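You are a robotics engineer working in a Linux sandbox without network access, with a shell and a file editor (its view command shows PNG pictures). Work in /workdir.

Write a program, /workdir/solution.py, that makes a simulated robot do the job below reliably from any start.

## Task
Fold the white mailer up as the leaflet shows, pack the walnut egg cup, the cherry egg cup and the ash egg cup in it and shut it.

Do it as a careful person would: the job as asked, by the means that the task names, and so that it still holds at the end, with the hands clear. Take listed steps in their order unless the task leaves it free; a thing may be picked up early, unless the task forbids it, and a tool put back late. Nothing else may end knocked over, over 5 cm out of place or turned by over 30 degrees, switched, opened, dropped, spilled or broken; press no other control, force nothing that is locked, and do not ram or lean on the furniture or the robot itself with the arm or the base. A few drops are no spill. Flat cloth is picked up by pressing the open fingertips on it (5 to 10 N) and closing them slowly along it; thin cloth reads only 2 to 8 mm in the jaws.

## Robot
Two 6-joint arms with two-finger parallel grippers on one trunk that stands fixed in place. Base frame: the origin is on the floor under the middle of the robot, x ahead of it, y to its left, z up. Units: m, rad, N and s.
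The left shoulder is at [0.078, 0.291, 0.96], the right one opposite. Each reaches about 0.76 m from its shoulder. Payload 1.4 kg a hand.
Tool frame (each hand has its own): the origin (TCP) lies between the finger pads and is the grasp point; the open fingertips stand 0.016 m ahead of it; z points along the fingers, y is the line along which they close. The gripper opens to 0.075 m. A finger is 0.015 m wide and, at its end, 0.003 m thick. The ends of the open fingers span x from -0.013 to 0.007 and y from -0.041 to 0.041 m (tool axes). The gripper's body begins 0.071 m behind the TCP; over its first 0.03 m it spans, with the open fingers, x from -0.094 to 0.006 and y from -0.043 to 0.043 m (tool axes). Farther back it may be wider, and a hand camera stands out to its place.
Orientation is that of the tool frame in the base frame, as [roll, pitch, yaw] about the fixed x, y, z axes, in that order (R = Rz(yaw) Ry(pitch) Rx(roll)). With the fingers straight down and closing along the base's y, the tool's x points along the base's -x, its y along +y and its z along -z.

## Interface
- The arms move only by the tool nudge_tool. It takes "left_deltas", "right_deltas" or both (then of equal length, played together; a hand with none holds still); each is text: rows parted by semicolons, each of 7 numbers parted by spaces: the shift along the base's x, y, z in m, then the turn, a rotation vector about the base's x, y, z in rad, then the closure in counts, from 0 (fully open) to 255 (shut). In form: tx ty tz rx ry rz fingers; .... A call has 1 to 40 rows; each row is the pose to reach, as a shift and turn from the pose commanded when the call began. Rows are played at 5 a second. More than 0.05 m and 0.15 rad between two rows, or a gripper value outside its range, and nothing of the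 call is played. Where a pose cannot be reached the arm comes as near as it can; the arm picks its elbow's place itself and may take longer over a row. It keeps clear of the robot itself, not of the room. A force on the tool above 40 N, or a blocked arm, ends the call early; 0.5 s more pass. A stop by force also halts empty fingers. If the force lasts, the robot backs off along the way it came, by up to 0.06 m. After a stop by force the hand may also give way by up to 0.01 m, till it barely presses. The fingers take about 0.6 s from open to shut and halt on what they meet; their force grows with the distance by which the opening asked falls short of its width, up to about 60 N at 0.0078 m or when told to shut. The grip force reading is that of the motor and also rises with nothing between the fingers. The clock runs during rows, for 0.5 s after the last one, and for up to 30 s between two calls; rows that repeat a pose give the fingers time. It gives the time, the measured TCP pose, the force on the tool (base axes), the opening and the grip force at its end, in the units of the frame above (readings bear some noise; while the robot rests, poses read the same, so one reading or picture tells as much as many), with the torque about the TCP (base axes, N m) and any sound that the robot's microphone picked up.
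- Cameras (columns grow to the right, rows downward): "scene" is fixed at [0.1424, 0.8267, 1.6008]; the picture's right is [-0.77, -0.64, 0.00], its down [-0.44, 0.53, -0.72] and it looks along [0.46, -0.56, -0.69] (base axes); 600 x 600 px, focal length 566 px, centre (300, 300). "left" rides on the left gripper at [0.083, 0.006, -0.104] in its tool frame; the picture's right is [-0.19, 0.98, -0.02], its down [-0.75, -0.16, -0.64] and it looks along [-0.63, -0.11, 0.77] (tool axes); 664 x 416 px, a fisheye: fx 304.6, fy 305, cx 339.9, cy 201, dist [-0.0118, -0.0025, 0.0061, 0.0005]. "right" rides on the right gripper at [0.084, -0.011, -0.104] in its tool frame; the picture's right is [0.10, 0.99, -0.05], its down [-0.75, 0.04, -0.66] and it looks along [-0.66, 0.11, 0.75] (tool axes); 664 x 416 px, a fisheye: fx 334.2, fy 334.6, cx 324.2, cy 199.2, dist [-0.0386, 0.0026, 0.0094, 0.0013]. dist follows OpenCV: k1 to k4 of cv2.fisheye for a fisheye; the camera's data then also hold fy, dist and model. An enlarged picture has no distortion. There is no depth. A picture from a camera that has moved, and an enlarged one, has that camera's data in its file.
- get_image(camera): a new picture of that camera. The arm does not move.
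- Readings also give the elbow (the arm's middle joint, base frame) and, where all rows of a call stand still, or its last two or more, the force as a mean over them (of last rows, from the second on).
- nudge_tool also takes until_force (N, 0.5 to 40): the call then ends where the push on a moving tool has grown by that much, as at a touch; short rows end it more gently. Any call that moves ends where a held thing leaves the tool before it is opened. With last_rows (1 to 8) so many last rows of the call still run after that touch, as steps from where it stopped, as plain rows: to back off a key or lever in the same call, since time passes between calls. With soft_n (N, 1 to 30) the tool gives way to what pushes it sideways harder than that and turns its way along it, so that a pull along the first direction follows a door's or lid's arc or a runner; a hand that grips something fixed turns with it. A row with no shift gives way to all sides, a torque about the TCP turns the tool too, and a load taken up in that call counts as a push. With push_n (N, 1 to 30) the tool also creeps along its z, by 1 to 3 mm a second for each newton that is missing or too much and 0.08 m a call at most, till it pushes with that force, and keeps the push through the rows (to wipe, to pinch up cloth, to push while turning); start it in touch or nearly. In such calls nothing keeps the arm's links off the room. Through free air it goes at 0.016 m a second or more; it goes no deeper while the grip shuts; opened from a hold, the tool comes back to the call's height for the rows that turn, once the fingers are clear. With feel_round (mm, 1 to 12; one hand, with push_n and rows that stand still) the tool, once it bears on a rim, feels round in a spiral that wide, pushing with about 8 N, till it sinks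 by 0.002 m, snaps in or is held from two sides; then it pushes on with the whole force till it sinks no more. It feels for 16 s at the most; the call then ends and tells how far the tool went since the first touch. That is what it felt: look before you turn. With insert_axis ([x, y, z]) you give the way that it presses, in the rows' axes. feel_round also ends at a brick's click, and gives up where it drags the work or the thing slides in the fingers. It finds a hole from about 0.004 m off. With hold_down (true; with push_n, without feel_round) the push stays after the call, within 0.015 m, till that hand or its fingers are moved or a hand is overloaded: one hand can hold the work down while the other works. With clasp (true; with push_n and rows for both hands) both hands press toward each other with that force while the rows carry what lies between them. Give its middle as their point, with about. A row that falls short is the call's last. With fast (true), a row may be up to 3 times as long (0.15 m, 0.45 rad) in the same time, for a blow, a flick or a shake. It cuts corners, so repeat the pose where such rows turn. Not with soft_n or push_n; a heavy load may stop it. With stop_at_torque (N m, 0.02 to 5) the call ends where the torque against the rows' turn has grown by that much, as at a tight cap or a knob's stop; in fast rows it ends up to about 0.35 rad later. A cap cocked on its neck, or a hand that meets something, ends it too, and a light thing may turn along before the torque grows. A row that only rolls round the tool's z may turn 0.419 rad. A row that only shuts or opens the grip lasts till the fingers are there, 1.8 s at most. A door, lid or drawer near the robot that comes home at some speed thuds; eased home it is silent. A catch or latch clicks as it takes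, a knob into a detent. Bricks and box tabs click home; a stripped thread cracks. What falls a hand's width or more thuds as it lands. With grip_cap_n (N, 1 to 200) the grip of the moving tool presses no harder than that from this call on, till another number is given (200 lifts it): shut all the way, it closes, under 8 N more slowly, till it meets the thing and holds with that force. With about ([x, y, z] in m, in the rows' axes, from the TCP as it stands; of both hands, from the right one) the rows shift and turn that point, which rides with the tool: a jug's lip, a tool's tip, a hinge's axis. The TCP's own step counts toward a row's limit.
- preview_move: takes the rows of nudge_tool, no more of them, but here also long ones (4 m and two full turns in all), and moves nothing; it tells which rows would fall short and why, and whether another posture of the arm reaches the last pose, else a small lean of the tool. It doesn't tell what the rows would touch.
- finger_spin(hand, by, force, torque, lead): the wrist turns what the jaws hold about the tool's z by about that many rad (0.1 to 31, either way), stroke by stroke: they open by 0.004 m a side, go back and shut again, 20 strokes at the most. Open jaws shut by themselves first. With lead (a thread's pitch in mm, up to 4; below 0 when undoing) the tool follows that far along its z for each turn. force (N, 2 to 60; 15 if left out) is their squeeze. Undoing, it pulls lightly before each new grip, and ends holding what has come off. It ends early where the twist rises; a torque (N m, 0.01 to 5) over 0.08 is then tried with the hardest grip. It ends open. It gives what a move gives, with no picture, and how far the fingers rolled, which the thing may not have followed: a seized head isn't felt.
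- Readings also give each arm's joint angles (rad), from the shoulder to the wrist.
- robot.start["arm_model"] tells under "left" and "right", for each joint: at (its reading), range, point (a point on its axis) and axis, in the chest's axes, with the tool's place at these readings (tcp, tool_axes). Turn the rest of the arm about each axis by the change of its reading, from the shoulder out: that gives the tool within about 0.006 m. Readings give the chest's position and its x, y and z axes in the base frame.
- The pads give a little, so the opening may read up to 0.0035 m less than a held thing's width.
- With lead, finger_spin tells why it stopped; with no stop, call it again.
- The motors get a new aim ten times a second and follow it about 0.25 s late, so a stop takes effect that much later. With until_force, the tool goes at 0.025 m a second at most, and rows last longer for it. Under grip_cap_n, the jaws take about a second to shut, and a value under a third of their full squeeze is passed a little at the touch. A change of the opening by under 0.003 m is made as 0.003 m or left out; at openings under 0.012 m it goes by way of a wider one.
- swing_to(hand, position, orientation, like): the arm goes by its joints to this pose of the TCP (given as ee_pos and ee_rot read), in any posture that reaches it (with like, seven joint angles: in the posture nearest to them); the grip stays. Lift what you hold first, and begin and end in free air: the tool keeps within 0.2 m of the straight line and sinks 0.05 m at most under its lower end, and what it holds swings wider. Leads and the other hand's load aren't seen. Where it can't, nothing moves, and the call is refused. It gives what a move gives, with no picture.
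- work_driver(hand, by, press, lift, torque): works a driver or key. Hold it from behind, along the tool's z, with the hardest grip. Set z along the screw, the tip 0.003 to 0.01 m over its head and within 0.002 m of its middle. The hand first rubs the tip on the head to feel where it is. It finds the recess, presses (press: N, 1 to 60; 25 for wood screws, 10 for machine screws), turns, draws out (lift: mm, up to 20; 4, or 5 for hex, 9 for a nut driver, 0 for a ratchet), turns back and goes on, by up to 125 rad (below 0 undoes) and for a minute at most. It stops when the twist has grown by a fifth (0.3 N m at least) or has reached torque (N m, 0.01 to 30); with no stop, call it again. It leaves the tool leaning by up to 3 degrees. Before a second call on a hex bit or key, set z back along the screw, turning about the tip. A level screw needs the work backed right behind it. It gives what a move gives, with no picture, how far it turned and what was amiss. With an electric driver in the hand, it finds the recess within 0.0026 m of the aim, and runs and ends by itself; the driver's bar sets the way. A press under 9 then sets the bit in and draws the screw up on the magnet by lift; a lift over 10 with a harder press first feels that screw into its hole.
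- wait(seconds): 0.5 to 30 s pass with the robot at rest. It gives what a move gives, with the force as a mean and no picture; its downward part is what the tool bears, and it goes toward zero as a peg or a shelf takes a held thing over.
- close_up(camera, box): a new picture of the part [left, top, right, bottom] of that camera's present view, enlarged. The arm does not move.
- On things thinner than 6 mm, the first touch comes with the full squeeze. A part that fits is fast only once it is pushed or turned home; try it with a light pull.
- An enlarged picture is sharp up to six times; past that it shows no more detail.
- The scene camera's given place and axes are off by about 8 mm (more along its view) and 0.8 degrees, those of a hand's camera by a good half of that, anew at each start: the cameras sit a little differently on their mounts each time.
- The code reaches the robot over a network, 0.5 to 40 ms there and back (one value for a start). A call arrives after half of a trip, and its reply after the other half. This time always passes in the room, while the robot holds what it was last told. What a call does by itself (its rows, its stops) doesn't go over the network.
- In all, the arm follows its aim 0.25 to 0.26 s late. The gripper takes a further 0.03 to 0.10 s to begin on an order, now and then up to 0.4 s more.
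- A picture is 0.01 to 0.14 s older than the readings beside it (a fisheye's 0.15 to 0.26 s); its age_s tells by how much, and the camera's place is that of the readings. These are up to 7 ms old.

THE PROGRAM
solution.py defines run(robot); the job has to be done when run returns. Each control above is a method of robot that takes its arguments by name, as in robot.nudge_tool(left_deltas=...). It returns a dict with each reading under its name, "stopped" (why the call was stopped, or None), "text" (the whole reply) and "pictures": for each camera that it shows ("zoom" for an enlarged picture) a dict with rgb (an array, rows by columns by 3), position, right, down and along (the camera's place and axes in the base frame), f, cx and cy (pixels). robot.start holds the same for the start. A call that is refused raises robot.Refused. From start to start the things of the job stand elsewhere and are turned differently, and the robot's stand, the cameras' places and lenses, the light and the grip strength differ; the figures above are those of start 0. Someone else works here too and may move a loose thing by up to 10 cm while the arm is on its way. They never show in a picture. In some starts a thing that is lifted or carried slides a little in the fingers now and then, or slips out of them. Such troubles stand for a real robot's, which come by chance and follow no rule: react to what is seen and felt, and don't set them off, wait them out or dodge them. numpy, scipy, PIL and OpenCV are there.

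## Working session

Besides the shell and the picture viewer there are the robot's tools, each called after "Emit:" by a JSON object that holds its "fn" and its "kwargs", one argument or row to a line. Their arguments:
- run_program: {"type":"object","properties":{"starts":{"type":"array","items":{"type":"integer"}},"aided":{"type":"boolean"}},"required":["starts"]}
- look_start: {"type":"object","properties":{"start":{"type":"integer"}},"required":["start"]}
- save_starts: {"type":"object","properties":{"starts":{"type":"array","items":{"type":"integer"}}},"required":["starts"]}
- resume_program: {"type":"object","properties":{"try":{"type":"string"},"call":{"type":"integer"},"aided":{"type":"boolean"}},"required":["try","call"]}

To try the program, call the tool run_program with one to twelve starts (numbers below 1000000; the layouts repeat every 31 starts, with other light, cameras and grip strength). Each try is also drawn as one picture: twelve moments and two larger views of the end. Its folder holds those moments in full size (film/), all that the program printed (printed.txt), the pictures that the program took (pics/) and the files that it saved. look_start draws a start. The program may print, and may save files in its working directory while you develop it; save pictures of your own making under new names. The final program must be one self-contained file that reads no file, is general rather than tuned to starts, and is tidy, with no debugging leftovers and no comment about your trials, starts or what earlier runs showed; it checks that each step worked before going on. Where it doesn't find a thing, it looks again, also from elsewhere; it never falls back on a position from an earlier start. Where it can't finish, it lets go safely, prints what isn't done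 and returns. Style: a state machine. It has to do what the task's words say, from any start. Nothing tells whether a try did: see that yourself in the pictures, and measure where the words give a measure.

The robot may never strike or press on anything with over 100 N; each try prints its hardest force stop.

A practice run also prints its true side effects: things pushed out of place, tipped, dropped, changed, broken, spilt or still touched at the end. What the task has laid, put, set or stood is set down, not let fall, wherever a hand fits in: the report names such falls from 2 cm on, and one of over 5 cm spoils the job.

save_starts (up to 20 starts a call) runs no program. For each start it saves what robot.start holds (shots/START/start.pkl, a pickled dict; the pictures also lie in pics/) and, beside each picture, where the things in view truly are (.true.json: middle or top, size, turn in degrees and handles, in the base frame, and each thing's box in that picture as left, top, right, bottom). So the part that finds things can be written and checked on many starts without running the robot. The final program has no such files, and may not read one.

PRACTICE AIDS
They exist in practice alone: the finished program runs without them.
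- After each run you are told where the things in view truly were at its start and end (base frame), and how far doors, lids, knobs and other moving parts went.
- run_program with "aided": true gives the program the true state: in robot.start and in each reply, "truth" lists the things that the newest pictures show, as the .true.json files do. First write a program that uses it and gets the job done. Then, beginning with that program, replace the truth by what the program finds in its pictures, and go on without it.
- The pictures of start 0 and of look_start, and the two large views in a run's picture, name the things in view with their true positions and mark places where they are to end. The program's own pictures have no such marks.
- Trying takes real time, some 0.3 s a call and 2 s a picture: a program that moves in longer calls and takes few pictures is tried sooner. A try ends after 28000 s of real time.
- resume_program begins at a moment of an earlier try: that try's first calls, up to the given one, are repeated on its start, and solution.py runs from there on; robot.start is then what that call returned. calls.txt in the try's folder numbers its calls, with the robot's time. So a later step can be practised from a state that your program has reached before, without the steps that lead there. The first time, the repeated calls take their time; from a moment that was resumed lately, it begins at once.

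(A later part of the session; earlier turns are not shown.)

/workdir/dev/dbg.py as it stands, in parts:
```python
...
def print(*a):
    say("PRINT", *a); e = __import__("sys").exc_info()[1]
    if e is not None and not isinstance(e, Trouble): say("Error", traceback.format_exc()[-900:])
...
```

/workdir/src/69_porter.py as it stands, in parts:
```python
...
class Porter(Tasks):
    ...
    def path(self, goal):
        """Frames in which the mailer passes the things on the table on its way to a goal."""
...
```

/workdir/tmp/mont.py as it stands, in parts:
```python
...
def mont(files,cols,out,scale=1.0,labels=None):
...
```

Emit:
{"fn": "run_program", "kwargs": {
  "starts": [24,25,26,27,28,29,30,500,1200,7760,31415,271828]
}}

```text
start 24: the program ran to its end; ended at 1440 s after 469 calls; force stops 0; side effects: none; picture: runs/100_start24/film.png
truly, at the start (base frame, m): white mailer middle [0.474, 0.216, 0.736], turned -99.0 degrees; walnut egg cup middle [0.456, -0.139, 0.757], turned -6.0 degrees; white mailer inside top [0.478, 0.216, 0.737], turned -99.0 degrees; cherry egg cup middle [0.545, -0.078, 0.757], turned -86.0 degrees; ash egg cup middle [0.381, -0.104, 0.757], turned 145.0 degrees; white mailer front wall middle [0.39, 0.229, 0.736], turned to 0.0 degrees (shut 90.0, open 0.0); white mailer right front ear middle [0.373, 0.116, 0.736], turned to -0.0 degrees (shut 90.0, open 0.0); white mailer left front ear middle [0.408, 0.342, 0.736], turned to -0.0 degrees (shut 90.0, open 0.0); white mailer right outer wall middle [0.456, 0.1, 0.736], turned to -0.0 degrees (shut 90.0, open 0.0); white mailer left outer wall middle [0.492, 0.333, 0.736], turned to -0.0 degrees (shut 90.0, open 0.0); white mailer right wall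 top middle [0.451, 0.071, 0.736], turned to 0.0 degrees (shut 90.0, open 0.0); white mailer left wall top middle [0.496, 0.362, 0.736], turned to 0.0 degrees (shut 90.0, open 0.0); white mailer back wall middle [0.558, 0.203, 0.736], turned to -0.0 degrees (shut 90.0, open 0.0); white mailer right inner wall middle [0.447, 0.042, 0.736], turned to 0.0 degrees (shut 90.0, open 0.0); white mailer left inner wall middle [0.501, 0.39, 0.736], turned to 0.0 degrees (shut 90.0, open 0.0); white mailer right back ear middle [0.539, 0.091, 0.736], turned to 0.0 degrees (shut 90.0, open 0.0)
truly, at the end (base frame, m): white mailer middle [0.44, 0.002, 0.736], turned -63.0 degrees
truly, parts that move: white mailer front wall turns from 90 (shut) to 0 (open) degrees: 0 at the start, 0 to 149.9 on the way, 89.1 at the end; white mailer right front ear turns from 90 (shut) to 0 (open) degrees: -0 at the start, -27.7 to 153.8 on the way, 89.5 at the end; white mailer left front ear turns from 90 (shut) to 0 (open) degrees: -0 at the start, -27.7 to 148.8 on the way, 89.5 at the end; white mailer right outer wall turns from 90 (shut) to 0 (open) degrees: -0 at the start, -0 to 90.5 on the way, 89.5 at the end; white mailer left outer wall turns from 90 (shut) to 0 (open) degrees: -0 at the start, -0 to 90.5 on the way, 89.5 at the end; white mailer right wall top turns from 90 (shut) to 0 (open) degrees: 0 at the start, -0.1 to 102.9 on the way, 88.7 at the end; white mailer left wall top turns from 90 (shut) to 0 (open) degrees: 0 at the start, 0 to 103.3 on the way, 88.6 at the end; white mailer back wall turns from 90 (shut) to 0 (open) degrees: -0 at the start, -0.1 to 91.8 on the way, 91.4 at the end
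The mailer is folded, packed and shut.

start 25: the program ran to its end; ended at 1453 s after 486 calls; force stops 0; side effects: none; picture: runs/100_start25/film.png
truly, at the start (base frame, m): white mailer middle [0.469, 0.204, 0.736], turned -112.0 degrees; walnut egg cup middle [0.55, -0.053, 0.756], turned 77.0 degrees; white mailer inside top [0.473, 0.203, 0.737], turned -112.0 degrees; cherry egg cup middle [0.492, -0.166, 0.756], turned 92.0 degrees; ash egg cup middle [0.453, -0.065, 0.756], turned -61.0 degrees; white mailer front wall middle [0.39, 0.236, 0.736], turned to 0.0 degrees (shut 90.0, open 0.0); white mailer right front ear middle [0.349, 0.129, 0.736], turned to -0.0 degrees (shut 90.0, open 0.0); white mailer right outer wall middle [0.425, 0.095, 0.736], turned to -0.0 degrees (shut 90.0, open 0.0); white mailer right wall top middle [0.415, 0.067, 0.736], turned to 0.0 degrees (shut 90.0, open 0.0); white mailer left front ear middle [0.433, 0.341, 0.736], turned to -0.0 degrees (shut 90.0, open 0.0); white mailer right inner wall middle [0.404, 0.041, 0.736], turned to 0.0 degrees (shut 90.0, open 0.0); white mailer left outer wall middle [0.513, 0.314, 0.736], turned to -0.0 degrees (shut 90.0, open 0.0); white mailer back wall middle [0.549, 0.172, 0.736], turned to -0.0 degrees (shut 90.0, open 0.0); white mailer right back ear middle [0.505, 0.067, 0.736], turned to 0.0 degrees (shut 90.0, open 0.0); white mailer left wall top middle [0.524, 0.341, 0.736], turned to 0.0 degrees (shut 90.0, open 0.0); white mailer left inner wall middle [0.534, 0.368, 0.736], turned to 0.0 degrees (shut 90.0, open 0.0)
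truly, at the end (base frame, m): white mailer middle [0.448, 0.005, 0.736], turned -59.0 degrees; walnut egg cup middle [0.417, 0.035, 0.758], turned 152.0 degrees; ash egg cup middle [0.463, -0.035, 0.758], turned 31.0 degrees
truly, parts that move: white mailer front wall turns from 90 (shut) to 0 (open) degrees: 0 at the start, 0 to 147.1 on the way, 89.1 at the end; white mailer right front ear turns from 90 (shut) to 0 (open) degrees: -0 at the start, -22.5 to 153.1 on the way, 89.5 at the end; white mailer right outer wall turns from 90 (shut) to 0 (open) degrees: -0 at the start, -0.1 to 90.5 on the way, 89.5 at the end; white mailer right wall top turns from 90 (shut) to 0 (open) degrees: 0 at the start, 0 to 101.5 on the way, 87.2 at the end; white mailer left front ear turns from 90 (shut) to 0 (open) degrees: -0 at the start, -22.5 to 155.8 on the way, 89.5 at the end; white mailer right inner wall turns from 90 (shut) to 0 (open) degrees: 0 at the start, 0 to 98.8 on the way, 92 at the end; white mailer left outer wall turns from 90 (shut) to 0 (open) degrees: -0 at the start, -0 to 90.5 on the way, 89.5 at the end; white mailer back wall turns from 90 (shut) to 0 (open) degrees: -0 at the start, -0.4 to 91.8 on the way, 91.4 at the end
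pack: an egg cup isn't where it should be
The mailer is folded, packed and shut.

start 26: the program ran to its end; ended at 1507 s after 502 calls; force stops 0; side effects: none; picture: runs/100_start26/film.png
truly, at the start (base frame, m): white mailer middle [0.499, 0.227, 0.748], turned 20.0 degrees; walnut egg cup middle [0.552, 0.065, 0.768], turned 73.0 degrees; white mailer inside top [0.498, 0.23, 0.749], turned 20.0 degrees; cherry egg cup middle [0.456, 0.059, 0.768], turned -8.0 degrees; ash egg cup middle [0.46, 0.002, 0.768], turned 71.0 degrees; white mailer left inner wall middle [0.334, 0.166, 0.748], turned to -0.0 degrees (shut 90.0, open 0.0); white mailer left wall top middle [0.361, 0.176, 0.748], turned to -0.0 degrees (shut 90.0, open 0.0); white mailer left back ear middle [0.363, 0.266, 0.748], turned to 0.0 degrees (shut 90.0, open 0.0); white mailer left outer wall middle [0.388, 0.186, 0.748], turned to -0.0 degrees (shut 90.0, open 0.0); white mailer left lid wing middle [0.343, 0.353, 0.748], turned to 0.0 degrees (shut 90.0, open 0.0); white mailer left front ear middle [0.421, 0.108, 0.748], turned to -0.0 degrees (shut 90.0, open 0.0); white mailer back wall middle [0.47, 0.307, 0.748], turned to -0.0 degrees (shut 90.0, open 0.0); white mailer lid middle [0.44, 0.386, 0.748], turned to -0.0 degrees (shut 90.0, open 0.0); white mailer front wall middle [0.529, 0.147, 0.748], turned to 0.0 degrees (shut 90.0, open 0.0); white mailer tuck flap middle [0.412, 0.462, 0.748], turned to -0.0 degrees (shut 90.0, open 0.0); white mailer right back ear middle [0.577, 0.345, 0.748], turned to 0.0 degrees (shut 90.0, open 0.0)
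truly, at the end (base frame, m): mailer leaflet middle [0.612, 0.708, 0.88], turned -70.0 degrees
truly, parts that move: white mailer left inner wall turns from 90 (shut) to 0 (open) degrees: -0 at the start, -0 to 105.8 on the way, 90.1 at the end; white mailer left wall top turns from 90 (shut) to 0 (open) degrees: -0 at the start, -0.1 to 102.7 on the way, 89.2 at the end; white mailer left back ear turns from 90 (shut) to 0 (open) degrees: 0 at the start, -3.5 to 158.2 on the way, 89.6 at the end; white mailer left outer wall turns from 90 (shut) to 0 (open) degrees: -0 at the start, -0 to 90.5 on the way, 89.5 at the end; white mailer left lid wing turns from 90 (shut) to 0 (open) degrees: 0 at the start, -3.1 to 160 on the way, 95.3 at the end; white mailer left front ear turns from 90 (shut) to 0 (open) degrees: -0 at the start, -13.8 to 155.4 on the way, 89.5 at the end; white mailer back wall turns from 90 (shut) to 0 (open) degrees: -0 at the start, -0.1 to 91.7 on the way, 91.4 at the end; white mailer lid turns from 90 (shut) to 0 (open) degrees: -0 at the start, -51.2 to 90.7 on the way, 90.7 at the end
The mailer is folded, packed and shut.

start 27: the program ran to its end; ended at 1828 s after 596 calls; force stops 0; side effects: none; picture: runs/100_start27/film.png
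truly, at the start (base frame, m): white mailer middle [0.436, 0.147, 0.74], turned 3.0 degrees; walnut egg cup middle [0.351, -0.105, 0.76], turned -93.0 degrees; white mailer inside top [0.436, 0.151, 0.741], turned 3.0 degrees; cherry egg cup middle [0.441, -0.22, 0.76], turned 149.0 degrees; ash egg cup middle [0.455, -0.069, 0.76], turned -43.0 degrees; white mailer left outer wall middle [0.319, 0.14, 0.74], turned to -0.0 degrees (shut 90.0, open 0.0); white mailer left wall top middle [0.289, 0.138, 0.74], turned to -0.0 degrees (shut 90.0, open 0.0); white mailer left back ear middle [0.317, 0.224, 0.74], turned to 0.0 degrees (shut 90.0, open 0.0); white mailer left inner wall middle [0.261, 0.137, 0.74], turned to -0.0 degrees (shut 90.0, open 0.0); white mailer back wall middle [0.431, 0.233, 0.74], turned to -0.0 degrees (shut 90.0, open 0.0); white mailer left front ear middle [0.328, 0.057, 0.74], turned to -0.0 degrees (shut 90.0, open 0.0); white mailer front wall middle [0.442, 0.062, 0.74], turned to 0.0 degrees (shut 90.0, open 0.0); white mailer left lid wing middle [0.324, 0.313, 0.74], turned to 0.0 degrees (shut 90.0, open 0.0); white mailer lid middle [0.426, 0.317, 0.74], turned to -0.0 degrees (shut 90.0, open 0.0); white mailer right outer wall middle [0.554, 0.154, 0.74], turned to -0.0 degrees (shut 90.0, open 0.0); white mailer right back ear middle [0.545, 0.238, 0.74], turned to 0.0 degrees (shut 90.0, open 0.0)
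truly, at the end (base frame, m): white mailer middle [0.411, 0.009, 0.74], turned -57.0 degrees; white mailer inside top [0.414, 0.011, 0.741], turned -57.0 degrees; cherry egg cup middle [0.424, 0.023, 0.762], turned 151.0 degrees; mailer leaflet middle [0.616, 0.522, 0.871], turned -77.0 degrees
truly, parts that move: white mailer left outer wall turns from 90 (shut) to 0 (open) degrees: -0 at the start, -0 to 90.5 on the way, 89.5 at the end; white mailer left wall top turns from 90 (shut) to 0 (open) degrees: -0 at the start, -0 to 103.6 on the way, 86.8 at the end; white mailer left back ear turns from 90 (shut) to 0 (open) degrees: 0 at the start, -3.7 to 151.4 on the way, 89.5 at the end; white mailer left inner wall turns from 90 (shut) to 0 (open) degrees: -0 at the start, -0 to 101.1 on the way, 92.4 at the end; white mailer back wall turns from 90 (shut) to 0 (open) degrees: -0 at the start, -0.2 to 91.7 on the way, 91.4 at the end; white mailer left front ear turns from 90 (shut) to 0 (open) degrees: -0 at the start, -72.1 to 151.2 on the way, 89.5 at the end; white mailer front wall turns from 90 (shut) to 0 (open) degrees: 0 at the start, 0 to 161.2 on the way, 89 at the end; white mailer left lid wing turns from 90 (shut) to 0 (open) degrees: 0 at the start, -1.1 to 160.6 on the way, 95.6 at the end
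clear_cups: no free way for the right arm
pack: no free way for the right arm
pack: no free way for the right arm
pack: no free way for the right arm
pack: no free way for the right arm
pack: no free way for the right arm
The mailer is folded, packed and shut.

start 28: the program ran to its end; ended at 1616 s after 533 calls; force stops 0; side effects: none; picture: runs/100_start28/film.png
truly, at the start (base frame, m): white mailer middle [0.508, 0.199, 0.749], turned -96.0 degrees; walnut egg cup middle [0.594, -0.22, 0.769], turned 107.0 degrees; white mailer inside top [0.512, 0.199, 0.75], turned -96.0 degrees; cherry egg cup middle [0.63, -0.076, 0.769], turned -107.0 degrees; ash egg cup middle [0.505, -0.132, 0.769], turned 43.0 degrees; white mailer right front ear middle [0.413, 0.095, 0.749], turned to -0.0 degrees (shut 90.0, open 0.0); white mailer front wall middle [0.423, 0.208, 0.749], turned to 0.0 degrees (shut 90.0, open 0.0); white mailer right outer wall middle [0.496, 0.082, 0.749], turned to 0.0 degrees (shut 90.0, open 0.0); white mailer right wall top middle [0.493, 0.053, 0.749], turned to 0.0 degrees (shut 90.0, open 0.0); white mailer left front ear middle [0.436, 0.322, 0.749], turned to -0.0 degrees (shut 90.0, open 0.0); white mailer right inner wall middle [0.49, 0.024, 0.749], turned to 0.0 degrees (shut 90.0, open 0.0); white mailer left outer wall middle [0.52, 0.317, 0.749], turned to 0.0 degrees (shut 90.0, open 0.0); white mailer right back ear middle [0.58, 0.077, 0.749], turned to 0.0 degrees (shut 90.0, open 0.0); white mailer back wall middle [0.593, 0.19, 0.749], turned to -0.0 degrees (shut 90.0, open 0.0); white mailer left wall top middle [0.523, 0.346, 0.749], turned to 0.0 degrees (shut 90.0, open 0.0); white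 mailer left inner wall middle [0.526, 0.374, 0.749], turned to 0.0 degrees (shut 90.0, open 0.0)
truly, at the end (base frame, m): white mailer middle [0.505, 0.001, 0.749], turned -62.0 degrees; walnut egg cup middle [0.479, 0.038, 0.771], turned -177.0 degrees; white mailer inside top [0.509, 0.003, 0.75], turned -62.0 degrees; cherry egg cup middle [0.527, 0.014, 0.771], turned -123.0 degrees; ash egg cup middle [0.521, -0.038, 0.771], turned 129.0 degrees
truly, parts that move: white mailer right front ear turns from 90 (shut) to 0 (open) degrees: -0 at the start, -27.7 to 153.5 on the way, 89.5 at the end; white mailer front wall turns from 90 (shut) to 0 (open) degrees: 0 at the start, 0 to 149.6 on the way, 89.1 at the end; white mailer right outer wall turns from 90 (shut) to 0 (open) degrees: 0 at the start, 0 to 90.5 on the way, 89.5 at the end; white mailer right wall top turns from 90 (shut) to 0 (open) degrees: 0 at the start, -0.1 to 103.3 on the way, 88.5 at the end; white mailer left front ear turns from 90 (shut) to 0 (open) degrees: -0 at the start, -27.7 to 159.2 on the way, 89.5 at the end; white mailer right inner wall turns from 90 (shut) to 0 (open) degrees: 0 at the start, 0 to 104.9 on the way, 90.8 at the end; white mailer left outer wall turns from 90 (shut) to 0 (open) degrees: 0 at the start, 0 to 90.5 on the way, 89.5 at the end; white mailer right back ear turns from 90 (shut) to 0 (open) degrees: 0 at the start, -4.8 to 156.2 on the way, 89.5 at the end
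pack: there is no place for the next fold
The mailer is folded, packed and shut.

start 29: the program ran to its end; ended at 1418 s after 485 calls; force stops 0; side effects: none; picture: runs/100_start29/film.png
truly, at the start (base frame, m): white mailer middle [0.468, 0.242, 0.74], turned -109.0 degrees; walnut egg cup middle [0.619, -0.002, 0.76], turned -115.0 degrees; white mailer inside top [0.471, 0.24, 0.741], turned -109.0 degrees; cherry egg cup middle [0.501, -0.025, 0.76], turned -107.0 degrees; ash egg cup middle [0.613, -0.098, 0.76], turned -78.0 degrees; white mailer right front ear middle [0.351, 0.161, 0.74], turned to -0.0 degrees (shut 90.0, open 0.0); white mailer front wall middle [0.387, 0.27, 0.74], turned to 0.0 degrees (shut 90.0, open 0.0); white mailer right outer wall middle [0.429, 0.13, 0.74], turned to 0.0 degrees (shut 90.0, open 0.0); white mailer right wall top middle [0.419, 0.103, 0.74], turned to 0.0 degrees (shut 90.0, open 0.0); white mailer right inner wall middle [0.41, 0.075, 0.74], turned to 0.0 degrees (shut 90.0, open 0.0); white mailer right back ear middle [0.509, 0.106, 0.74], turned to 0.0 degrees (shut 90.0, open 0.0); white mailer left front ear middle [0.426, 0.377, 0.74], turned to -0.0 degrees (shut 90.0, open 0.0); white mailer back wall middle [0.548, 0.214, 0.74], turned to -0.0 degrees (shut 90.0, open 0.0); white mailer left outer wall middle [0.506, 0.353, 0.74], turned to 0.0 degrees (shut 90.0, open 0.0); white mailer left wall top middle [0.516, 0.381, 0.74], turned to 0.0 degrees (shut 90.0, open 0.0); white mailer right lid wing middle [0.597, 0.088, 0.74], turned to 0.0 degrees (shut 90.0, open 0.0)
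truly, at the end (base frame, m): white mailer middle [0.483, 0.007, 0.74], turned -58.0 degrees; walnut egg cup middle [0.451, 0.039, 0.762], turned -28.0 degrees; white mailer inside top [0.486, 0.009, 0.741], turned -58.0 degrees; ash egg cup middle [0.498, -0.035, 0.762], turned 20.0 degrees
truly, parts that move: white mailer right front ear turns from 90 (shut) to 0 (open) degrees: -0 at the start, -14.6 to 153.3 on the way, 89.5 at the end; white mailer front wall turns from 90 (shut) to 0 (open) degrees: 0 at the start, 0 to 144.8 on the way, 89.1 at the end; white mailer right outer wall turns from 90 (shut) to 0 (open) degrees: 0 at the start, 0 to 90.5 on the way, 89.5 at the end; white mailer right wall top turns from 90 (shut) to 0 (open) degrees: 0 at the start, 0 to 100.5 on the way, 88 at the end; white mailer right inner wall turns from 90 (shut) to 0 (open) degrees: 0 at the start, 0 to 106.6 on the way, 91.3 at the end; white mailer right back ear turns from 90 (shut) to 0 (open) degrees: 0 at the start, -2.9 to 157.8 on the way, 89.5 at the end; white mailer left front ear turns from 90 (shut) to 0 (open) degrees: -0 at the start, -14.6 to 153.7 on the way, 89.5 at the end; white mailer back wall turns from 90 (shut) to 0 (open) degrees: -0 at the start, -0.7 to 91.8 on the way, 91.4 at the end
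The mailer is folded, packed and shut.

start 30: the program ran to its end; ended at 1453 s after 465 calls; force stops 0; side effects: none; picture: runs/100_start30/film.png
truly, at the start (base frame, m): white mailer middle [0.494, 0.162, 0.733], turned -90.0 degrees; walnut egg cup middle [0.405, -0.05, 0.752], turned -109.0 degrees; white mailer inside top [0.498, 0.162, 0.734], turned -90.0 degrees; cherry egg cup middle [0.425, -0.129, 0.752], turned 101.0 degrees; ash egg cup middle [0.486, -0.198, 0.752], turned 54.0 degrees; white mailer front wall middle [0.409, 0.162, 0.733], turned to 0.0 degrees (shut 90.0, open 0.0); white mailer left front ear middle [0.411, 0.276, 0.733], turned to -0.0 degrees (shut 90.0, open 0.0); white mailer right front ear middle [0.409, 0.048, 0.733], turned to -0.0 degrees (shut 90.0, open 0.0); white mailer left outer wall middle [0.495, 0.28, 0.733], turned to 0.0 degrees (shut 90.0, open 0.0); white mailer right outer wall middle [0.493, 0.044, 0.733], turned to 0.0 degrees (shut 90.0, open 0.0); white mailer right inner wall middle [0.493, -0.014, 0.733], turned to 0.0 degrees (shut 90.0, open 0.0); white mailer left wall top middle [0.495, 0.309, 0.733], turned to 0.0 degrees (shut 90.0, open 0.0); white mailer right wall top middle [0.493, 0.014, 0.733], turned to 0.0 degrees (shut 90.0, open 0.0); white mailer left inner wall middle [0.495, 0.338, 0.733], turned to 0.0 degrees (shut 90.0, open 0.0); white mailer back wall middle [0.579, 0.161, 0.733], turned to -0.0 degrees (shut 90.0, open 0.0); white mailer left back ear middle [0.579, 0.275, 0.733], turned to 0.0 degrees (shut 90.0, open 0.0)
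truly, at the end (base frame, m): 
truly, parts that move: white mailer front wall turns from 90 (shut) to 0 (open) degrees: 0 at the start, 0 to 148.5 on the way, 89.1 at the end; white mailer left front ear turns from 90 (shut) to 0 (open) degrees: -0 at the start, -26.6 to 156.8 on the way, 89.5 at the end; white mailer right front ear turns from 90 (shut) to 0 (open) degrees: -0 at the start, -26.6 to 152.8 on the way, 89.5 at the end; white mailer left outer wall turns from 90 (shut) to 0 (open) degrees: 0 at the start, 0 to 90.5 on the way, 89.5 at the end; white mailer right outer wall turns from 90 (shut) to 0 (open) degrees: 0 at the start, 0 to 90.5 on the way, 89.5 at the end; white mailer right inner wall turns from 90 (shut) to 0 (open) degrees: 0 at the start, 0 to 100.4 on the way, 90.9 at the end; white mailer left wall top turns from 90 (shut) to 0 (open) degrees: 0 at the start, 0 to 103.1 on the way, 88.5 at the end; white mailer right wall top turns from 90 (shut) to 0 (open) degrees: 0 at the start, 0 to 103.3 on the way, 88.3 at the end
The mailer is folded, packed and shut.

start 500: the program ran to its end; ended at 1430 s after 472 calls; force stops 0; side effects: none; picture: runs/100_start500/film.png
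truly, at the start (base frame, m): white mailer middle [0.479, 0.199, 0.744], turned -91.0 degrees; walnut egg cup middle [0.527, -0.274, 0.764], turned 81.0 degrees; white mailer inside top [0.483, 0.199, 0.745], turned -91.0 degrees; cherry egg cup middle [0.428, -0.192, 0.764], turned 154.0 degrees; ash egg cup middle [0.517, -0.15, 0.764], turned -175.0 degrees; white mailer right front ear middle [0.392, 0.087, 0.744], turned to -0.0 degrees (shut 90.0, open 0.0); white mailer front wall middle [0.394, 0.202, 0.744], turned to 0.0 degrees (shut 90.0, open 0.0); white mailer right outer wall middle [0.476, 0.081, 0.744], turned to -0.0 degrees (shut 90.0, open 0.0); white mailer right wall top middle [0.475, 0.052, 0.744], turned to 0.0 degrees (shut 90.0, open 0.0); white mailer right inner wall middle [0.475, 0.023, 0.744], turned to 0.0 degrees (shut 90.0, open 0.0); white mailer left front ear middle [0.398, 0.316, 0.744], turned to -0.0 degrees (shut 90.0, open 0.0); white mailer right back ear middle [0.56, 0.083, 0.744], turned to 0.0 degrees (shut 90.0, open 0.0); white mailer back wall middle [0.565, 0.197, 0.744], turned to -0.0 degrees (shut 90.0, open 0.0); white mailer left outer wall middle [0.482, 0.317, 0.744], turned to -0.0 degrees (shut 90.0, open 0.0); white mailer left wall top middle [0.483, 0.347, 0.744], turned to 0.0 degrees (shut 90.0, open 0.0); white mailer left inner wall middle [0.484, 0.375, 0.744], turned to 0.0 degrees (shut 90.0, open 0.0)
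truly, at the end (base frame, m): 
truly, parts that move: white mailer right front ear turns from 90 (shut) to 0 (open) degrees: -0 at the start, -26.3 to 147.5 on the way, 89.5 at the end; white mailer front wall turns from 90 (shut) to 0 (open) degrees: 0 at the start, 0 to 148.3 on the way, 89.1 at the end; white mailer right outer wall turns from 90 (shut) to 0 (open) degrees: -0 at the start, -0 to 90.5 on the way, 89.5 at the end; white mailer right wall top turns from 90 (shut) to 0 (open) degrees: 0 at the start, 0 to 99.9 on the way, 87.4 at the end; white mailer right inner wall turns from 90 (shut) to 0 (open) degrees: 0 at the start, 0 to 106.3 on the way, 91.8 at the end; white mailer left front ear turns from 90 (shut) to 0 (open) degrees: -0 at the start, -26.3 to 152 on the way, 89.5 at the end; white mailer right back ear turns from 90 (shut) to 0 (open) degrees: 0 at the start, -5.1 to 158.1 on the way, 89.5 at the end; white mailer back wall turns from 90 (shut) to 0 (open) degrees: -0 at the start, -0.4 to 91.8 on the way, 91.3 at the end
The mailer is folded, packed and shut.

start 1200: the program ran to its end; ended at 1442 s after 468 calls; force stops 0; side effects: none; picture: runs/100_start1200/film.png
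truly, at the start (base frame, m): white mailer middle [0.448, 0.072, 0.735], turned -81.0 degrees; walnut egg cup middle [0.542, -0.156, 0.755], turned 109.0 degrees; white mailer inside top [0.452, 0.073, 0.736], turned -81.0 degrees; cherry egg cup middle [0.623, -0.107, 0.755], turned -89.0 degrees; ash egg cup middle [0.633, -0.198, 0.755], turned -155.0 degrees; white mailer front wall middle [0.364, 0.06, 0.735], turned to 0.0 degrees (shut 90.0, open 0.0); white mailer left front ear middle [0.348, 0.173, 0.735], turned to -0.0 degrees (shut 90.0, open 0.0); white mailer right front ear middle [0.382, -0.053, 0.735], turned to -0.0 degrees (shut 90.0, open 0.0); white mailer left outer wall middle [0.43, 0.189, 0.735], turned to 0.0 degrees (shut 90.0, open 0.0); white mailer left wall top middle [0.426, 0.218, 0.735], turned to 0.0 degrees (shut 90.0, open 0.0); white mailer right inner wall middle [0.474, -0.102, 0.735], turned to 0.0 degrees (shut 90.0, open 0.0); white mailer right wall top middle [0.47, -0.073, 0.735], turned to 0.0 degrees (shut 90.0, open 0.0); white mailer left inner wall middle [0.422, 0.247, 0.735], turned to 0.0 degrees (shut 90.0, open 0.0); white mailer right outer wall middle [0.465, -0.044, 0.735], turned to 0.0 degrees (shut 90.0, open 0.0); white mailer back wall middle [0.532, 0.085, 0.735], turned to -0.0 degrees (shut 90.0, open 0.0); white mailer left back ear middle [0.514, 0.198, 0.735], turned to 0.0 degrees (shut 90.0, open 0.0)
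truly, at the end (base frame, m): 
truly, parts that move: white mailer front wall turns from 90 (shut) to 0 (open) degrees: 0 at the start, 0 to 142.5 on the way, 89.1 at the end; white mailer left front ear turns from 90 (shut) to 0 (open) degrees: -0 at the start, -10 to 151.3 on the way, 89.5 at the end; white mailer right front ear turns from 90 (shut) to 0 (open) degrees: -0 at the start, -10 to 151.7 on the way, 89.5 at the end; white mailer left outer wall turns from 90 (shut) to 0 (open) degrees: 0 at the start, 0 to 90.5 on the way, 89.5 at the end; white mailer left wall top turns from 90 (shut) to 0 (open) degrees: 0 at the start, 0 to 103.5 on the way, 88.3 at the end; white mailer right inner wall turns from 90 (shut) to 0 (open) degrees: 0 at the start, 0 to 106 on the way, 91.5 at the end; white mailer right wall top turns from 90 (shut) to 0 (open) degrees: 0 at the start, 0 to 100.5 on the way, 87.8 at the end; white mailer left inner wall turns from 90 (shut) to 0 (open) degrees: 0 at the start, 0 to 108.4 on the way, 90.9 at the end
The mailer is folded, packed and shut.

start 7760: the program ran to its end; ended at 1488 s after 493 calls; force stops 0; side effects: none; picture: runs/100_start7760/film.png
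truly, at the start (base frame, m): white mailer middle [0.507, 0.134, 0.75], turned 32.0 degrees; walnut egg cup middle [0.393, -0.276, 0.771], turned -59.0 degrees; white mailer inside top [0.505, 0.138, 0.751], turned 32.0 degrees; cherry egg cup middle [0.496, -0.089, 0.771], turned 157.0 degrees; ash egg cup middle [0.403, -0.073, 0.771], turned -144.0 degrees; white mailer left back ear middle [0.366, 0.145, 0.75], turned to 0.0 degrees (shut 90.0, open 0.0); white mailer left inner wall middle [0.358, 0.041, 0.75], turned to 0.0 degrees (shut 90.0, open 0.0); white mailer left wall top middle [0.382, 0.056, 0.75], turned to 0.0 degrees (shut 90.0, open 0.0); white mailer left outer wall middle [0.407, 0.072, 0.75], turned to -0.0 degrees (shut 90.0, open 0.0); white mailer left lid wing middle [0.329, 0.226, 0.75], turned to 0.0 degrees (shut 90.0, open 0.0); white mailer back wall middle [0.462, 0.207, 0.75], turned to -0.0 degrees (shut 90.0, open 0.0); white mailer left front ear middle [0.455, 0.003, 0.75], turned to -0.0 degrees (shut 90.0, open 0.0); white mailer lid middle [0.417, 0.278, 0.75], turned to -0.0 degrees (shut 90.0, open 0.0); white mailer tuck flap middle [0.374, 0.347, 0.75], turned to -0.0 degrees (shut 90.0, open 0.0); white mailer front wall middle [0.553, 0.062, 0.75], turned to 0.0 degrees (shut 90.0, open 0.0); white mailer right back ear middle [0.559, 0.266, 0.75], turned to 0.0 degrees (shut 90.0, open 0.0)
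truly, at the end (base frame, m): 
truly, parts that move: white mailer left back ear turns from 90 (shut) to 0 (open) degrees: 0 at the start, -9.8 to 153.7 on the way, 89.5 at the end; white mailer left inner wall turns from 90 (shut) to 0 (open) degrees: 0 at the start, 0 to 96.2 on the way, 92.3 at the end; white mailer left wall top turns from 90 (shut) to 0 (open) degrees: 0 at the start, 0 to 102.9 on the way, 87 at the end; white mailer left outer wall turns from 90 (shut) to 0 (open) degrees: -0 at the start, -0.1 to 90.5 on the way, 89.5 at the end; white mailer left lid wing turns from 90 (shut) to 0 (open) degrees: 0 at the start, -0.9 to 162.1 on the way, 96.5 at the end; white mailer back wall turns from 90 (shut) to 0 (open) degrees: -0 at the start, -0.4 to 91.8 on the way, 91.4 at the end; white mailer left front ear turns from 90 (shut) to 0 (open) degrees: -0 at the start, -60.7 to 152.7 on the way, 89.5 at the end; white mailer lid turns from 90 (shut) to 0 (open) degrees: -0 at the start, -53.4 to 90.7 on the way, 90.7 at the end
The mailer is folded, packed and shut.

start 31415: the program ran to its end; ended at 1543 s after 531 calls; force stops 0; side effects: none; picture: runs/100_start31415/film.png
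truly, at the start (base frame, m): white mailer middle [0.441, 0.21, 0.731], turned -93.0 degrees; walnut egg cup middle [0.607, 0.022, 0.75], turned 84.0 degrees; white mailer inside top [0.445, 0.21, 0.732], turned -93.0 degrees; cherry egg cup middle [0.579, -0.083, 0.75], turned 55.0 degrees; ash egg cup middle [0.526, -0.112, 0.75], turned 124.0 degrees; white mailer right front ear middle [0.351, 0.101, 0.731], turned to -0.0 degrees (shut 90.0, open 0.0); white mailer front wall middle [0.356, 0.215, 0.731], turned to 0.0 degrees (shut 90.0, open 0.0); white mailer right outer wall middle [0.434, 0.092, 0.731], turned to 0.0 degrees (shut 90.0, open 0.0); white mailer right wall top middle [0.433, 0.063, 0.731], turned to 0.0 degrees (shut 90.0, open 0.0); white mailer right inner wall middle [0.431, 0.034, 0.731], turned to 0.0 degrees (shut 90.0, open 0.0); white mailer left front ear middle [0.363, 0.329, 0.731], turned to -0.0 degrees (shut 90.0, open 0.0); white mailer right back ear middle [0.518, 0.092, 0.731], turned to 0.0 degrees (shut 90.0, open 0.0); white mailer left outer wall middle [0.447, 0.328, 0.731], turned to 0.0 degrees (shut 90.0, open 0.0); white mailer back wall middle [0.526, 0.205, 0.731], turned to -0.0 degrees (shut 90.0, open 0.0); white mailer left wall top middle [0.449, 0.357, 0.731], turned to 0.0 degrees (shut 90.0, open 0.0); white mailer left inner wall middle [0.45, 0.386, 0.731], turned to 0.0 degrees (shut 90.0, open 0.0)
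truly, at the end (base frame, m): white mailer middle [0.485, 0.001, 0.731], turned -56.0 degrees; walnut egg cup middle [0.452, 0.032, 0.752], turned 167.0 degrees; white mailer inside top [0.488, 0.003, 0.732], turned -56.0 degrees; cherry egg cup middle [0.514, 0.021, 0.752], turned 47.0 degrees; ash egg cup middle [0.501, -0.052, 0.752], turned -132.0 degrees
truly, parts that move: white mailer right front ear turns from 90 (shut) to 0 (open) degrees: -0 at the start, -27.7 to 151.2 on the way, 89.5 at the end; white mailer front wall turns from 90 (shut) to 0 (open) degrees: 0 at the start, 0 to 149.8 on the way, 90.6 at the end; white mailer right outer wall turns from 90 (shut) to 0 (open) degrees: 0 at the start, 0 to 90.5 on the way, 89.5 at the end; white mailer right wall top turns from 90 (shut) to 0 (open) degrees: 0 at the start, -0.1 to 103.2 on the way, 87.5 at the end; white mailer right inner wall turns from 90 (shut) to 0 (open) degrees: 0 at the start, 0 to 96.9 on the way, 91.8 at the end; white mailer left front ear turns from 90 (shut) to 0 (open) degrees: -0 at the start, -27.7 to 152.2 on the way, 89.5 at the end; white mailer right back ear turns from 90 (shut) to 0 (open) degrees: 0 at the start, -2.5 to 156.6 on the way, 89.5 at the end; white mailer left outer wall turns from 90 (shut) to 0 (open) degrees: 0 at the start, 0 to 90.5 on the way, 89.5 at the end
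pack: an egg cup isn't where it should be
shut: the lid doesn't follow the jaws
fold_tuck: the arms have no room
fold_tuck: the arms have no room
fold_tuck: the arms have no room
fold_tuck: the arms have no room
fold_tuck: the arms have no room
fold_tuck: the arms have no room
fold_tuck: the arms have no room
fold_tuck: the arms have no room
Not done: fold tuck, pack, shut, check lid, leave

start 271828: the program ran to its end; ended at 1421 s after 465 calls; force stops 0; side effects: none; picture: runs/100_start271828/film.png
truly, at the start (base frame, m): white mailer middle [0.435, 0.001, 0.739], turned -45.0 degrees; walnut egg cup middle [0.515, -0.337, 0.761], turned -33.0 degrees; white mailer inside top [0.438, 0.004, 0.74], turned -45.0 degrees; cherry egg cup middle [0.587, -0.271, 0.761], turned -68.0 degrees; ash egg cup middle [0.467, -0.293, 0.761], turned 152.0 degrees; white mailer left front ear middle [0.295, 0.022, 0.739], turned to -0.0 degrees (shut 90.0, open 0.0); white mailer left wall top middle [0.331, 0.105, 0.739], turned to 0.0 degrees (shut 90.0, open 0.0); white mailer left outer wall middle [0.351, 0.084, 0.739], turned to -0.0 degrees (shut 90.0, open 0.0); white mailer left inner wall middle [0.31, 0.125, 0.739], turned to 0.0 degrees (shut 90.0, open 0.0); white mailer front wall middle [0.375, -0.059, 0.739], turned to 0.0 degrees (shut 90.0, open 0.0); white mailer left back ear middle [0.413, 0.141, 0.739], turned to 0.0 degrees (shut 90.0, open 0.0); white mailer back wall middle [0.495, 0.062, 0.739], turned to -0.0 degrees (shut 90.0, open 0.0); white mailer right front ear middle [0.457, -0.139, 0.739], turned to -0.0 degrees (shut 90.0, open 0.0); white mailer left lid wing middle [0.484, 0.196, 0.739], turned to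 0.0 degrees (shut 90.0, open 0.0); white mailer right outer wall middle [0.519, -0.082, 0.739], turned to 0.0 degrees (shut 90.0, open 0.0); white mailer lid middle [0.555, 0.121, 0.739], turned to -0.0 degrees (shut 90.0, open 0.0)
truly, at the end (base frame, m): 
truly, parts that move: white mailer left front ear turns from 90 (shut) to 0 (open) degrees: -0 at the start, -72.6 to 149.9 on the way, 89.5 at the end; white mailer left wall top turns from 90 (shut) to 0 (open) degrees: 0 at the start, 0 to 102.7 on the way, 87.4 at the end; white mailer left outer wall turns from 90 (shut) to 0 (open) degrees: -0 at the start, -0.1 to 90.5 on the way, 89.5 at the end; white mailer left inner wall turns from 90 (shut) to 0 (open) degrees: 0 at the start, 0 to 97 on the way, 91.9 at the end; white mailer front wall turns from 90 (shut) to 0 (open) degrees: 0 at the start, 0 to 161.3 on the way, 89.1 at the end; white mailer left back ear turns from 90 (shut) to 0 (open) degrees: 0 at the start, -4.9 to 156.6 on the way, 89.5 at the end; white mailer back wall turns from 90 (shut) to 0 (open) degrees: -0 at the start, -0.4 to 91.8 on the way, 91.4 at the end; white mailer right front ear turns from 90 (shut) to 0 (open) degrees: -0 at the start, -72.6 to 150.5 on the way, 89.5 at the end
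The mailer is folded, packed and shut.
```

```bash
cd /workdir; ls runs/100_start24 runs/100_start24/film; ls runs/100_start24/pics | tail -4; python3 -c "
import cv2; print(cv2.imread('runs/100_start24/film.png').shape)"; cat tmp/mont.py
```

```text
runs/100_start24:
calls.txt
film
film.png
pics
printed.txt
solution.py

runs/100_start24/film:
00_0s.png
01_46s.png
02_104s.png
03_150s.png
04_221s.png
05_318s.png
06_466s.png
07_646s.png
08_908s.png
09_1064s.png
10_1250s.png
11_1440s.png
508_left.json
508_left.png
521_left.json
521_left.png
(1000, 1280, 3)
import cv2,numpy as np,sys
def mont(files,cols,out,scale=1.0,labels=None):
    ims=[cv2.imread(f) if isinstance(f,str) else f for f in files]
    h=max(i.shape[0] for i in ims); w=max(i.shape[1] for i in ims)
    rows=(len(ims)+cols-1)//cols
    M=np.zeros((rows*h,cols*w,3),np.uint8)
    for k,i in enumerate(ims):
        i=i.copy()
        lab=labels[k] if labels else (files[k][-28:] if isinstance(files[k],str) else str(k))
        cv2.putText(i,lab,(5,20),0,0.6,(0,255,255),2)
        M[k//cols*h:k//cols*h+i.shape[0],k%cols*w:k%cols*w+i.shape[1]]=i
    if scale!=1: M=cv2.resize(M,None,fx=scale,fy=scale,interpolation=cv2.INTER_AREA)
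    cv2.imwrite(out,M)
if __name__=='__main__':
    mont(sys.argv[4:],int(sys.argv[2]),sys.argv[1],float(sys.argv[3]))
```

View /workdir/runs/100_start31415/film.png

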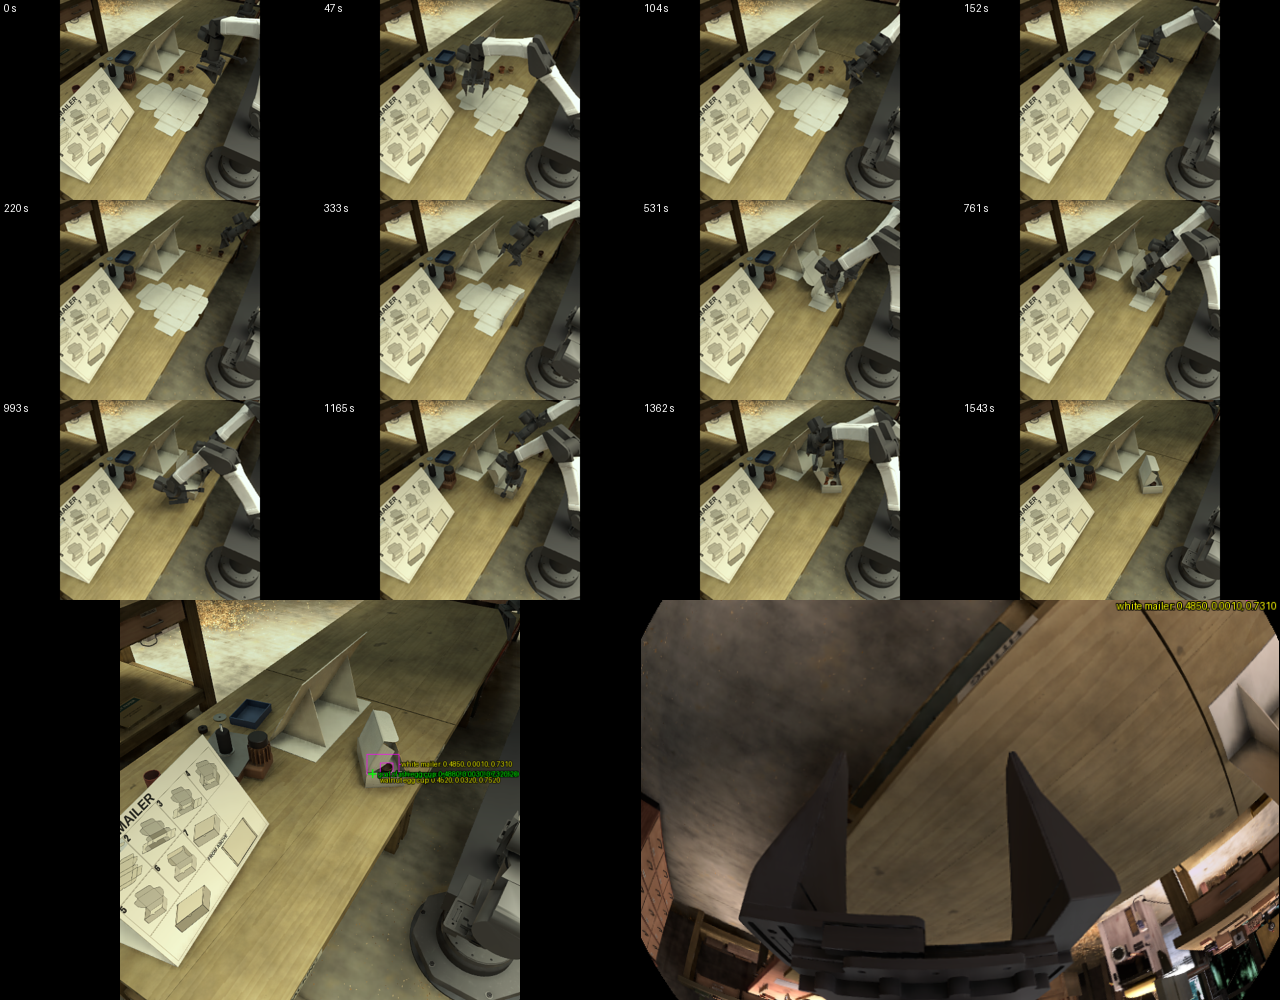

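```bash
cd /workdir && cat > tmp/ends.py <<'EOF'
import sys,glob,cv2,numpy as np
sys.path.insert(0,'/workdir/tmp'); from mont import mont
ims,labs=[],[]
for d in sorted(glob.glob(f'/workdir/runs/{sys.argv[1]}_start*'),key=lambda d:int(d.split('start')[1])):
    f=sorted(glob.glob(d+'/pics/*left.png'))[-1]
    a=cv2.imread(f)[:330,130:560]
    b=cv2.imread(sorted(glob.glob(d+'/film/*.png'))[-1]); b=cv2.resize(b[60:390,300:600],(300,330))
    ims.append(np.hstack([a,b])); labs.append(d.split('start')[1])
mont(ims,3,'/workdir/tmp/m.png',0.66,labs)
EOF
python3 tmp/ends.py 100
```

```text
(no output)
```

View /workdir/tmp/m.png

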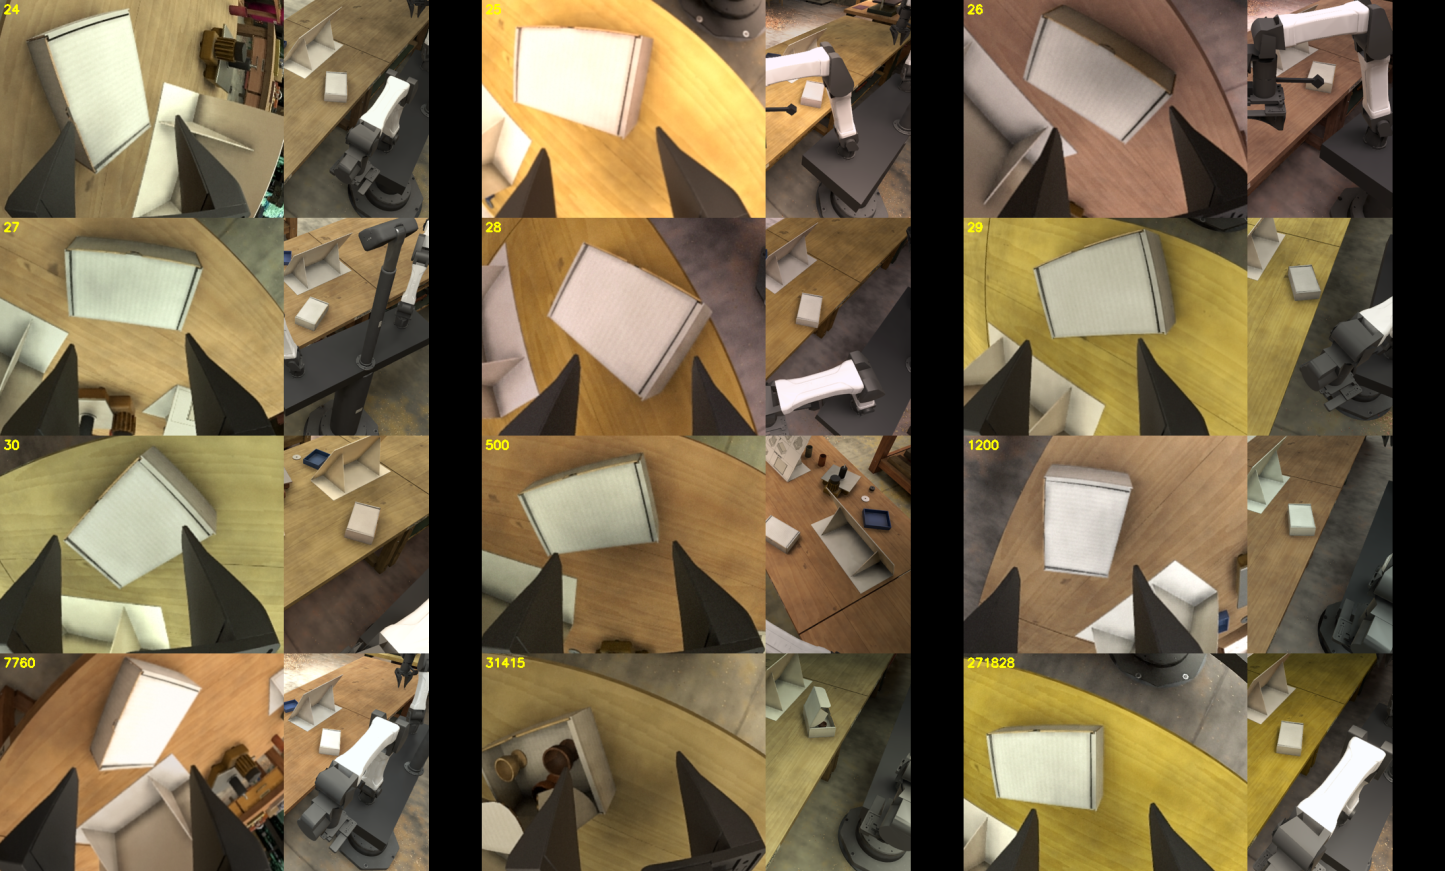

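```bash
cd /workdir; ls runs/100_start31415/pics/*.png | tail -62 | xargs -n1 basename | tr '\n' ' '; sed -n 470,500p runs/100_start31415/calls.txt | awk '{printf "%s:%s:%s ", $1,$2,substr($4,1,3)}'
```

```text
308_left.png 332_left.png 337_right.png 346_left.png 353_left.png 356_left.png 361_right.png 369_left.png 376_left.png 378_left.png 380_left.png 384_left.png 390_right.png 398_right.png 400_right.png 402_right.png 405_left.png 411_right.png 418_right.png 420_right.png 423_right.png 430_right.png 432_right.png 434_right.png 443_right.png 448_right.png 451_right.png 461_right.png 466_right.png 470_right.png 478_right.png 482_right.png 483_zoom.png 487_right.png 489_right.png 491_right.png 496_right.png 509_right.png 518_right.png 520_right.png 523_right.png 527_right.png 535_left.png 547_left.png 549_left.png 550_zoom.png 554_right.png 556_right.png 558_right.png 559_zoom.png 562_right.png 563_zoom.png 566_right.png 568_right.png 569_zoom.png 572_right.png 573_zoom.png 576_right.png 577_zoom.png 581_right.png 582_zoom.png 585_right.png 470:1338.9:swi 471:1339.0:get 472:1340.5:nud 473:1343.5:nud 474:1344.2:nud 475:1344.3:get 476:1349.5:nud 477:1350.9:nud 478:1359.5:nud 479:1360.4:nud 480:1361.2:nud 481:1361.9:nud 482:1362.0:get 483:1371.0:nud 484:1374.2:nud 485:1376.9:nud 486:1385.5:nud 487:1390.9:nud 488:1394.2:nud 489:1400.5:nud 490:1403.5:nud 491:1412.1:nud 492:1412.8:nud 493:1421.0:nud 494:1421.0:get 495:1429.7:nud 496:1429.8:get 497:1432.7:clo 498:1440.7:nud 499:1446.8:nud 500:1446.8:get 
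```

```bash
cd /workdir/runs/100_start31415/pics && python3 /workdir/tmp/mont.py /workdir/tmp/m.png 3 0.75 478_right.png 520_right.png 523_right.png 535_left.png 547_left.png 550_zoom.png
```

```text
(no output)
```

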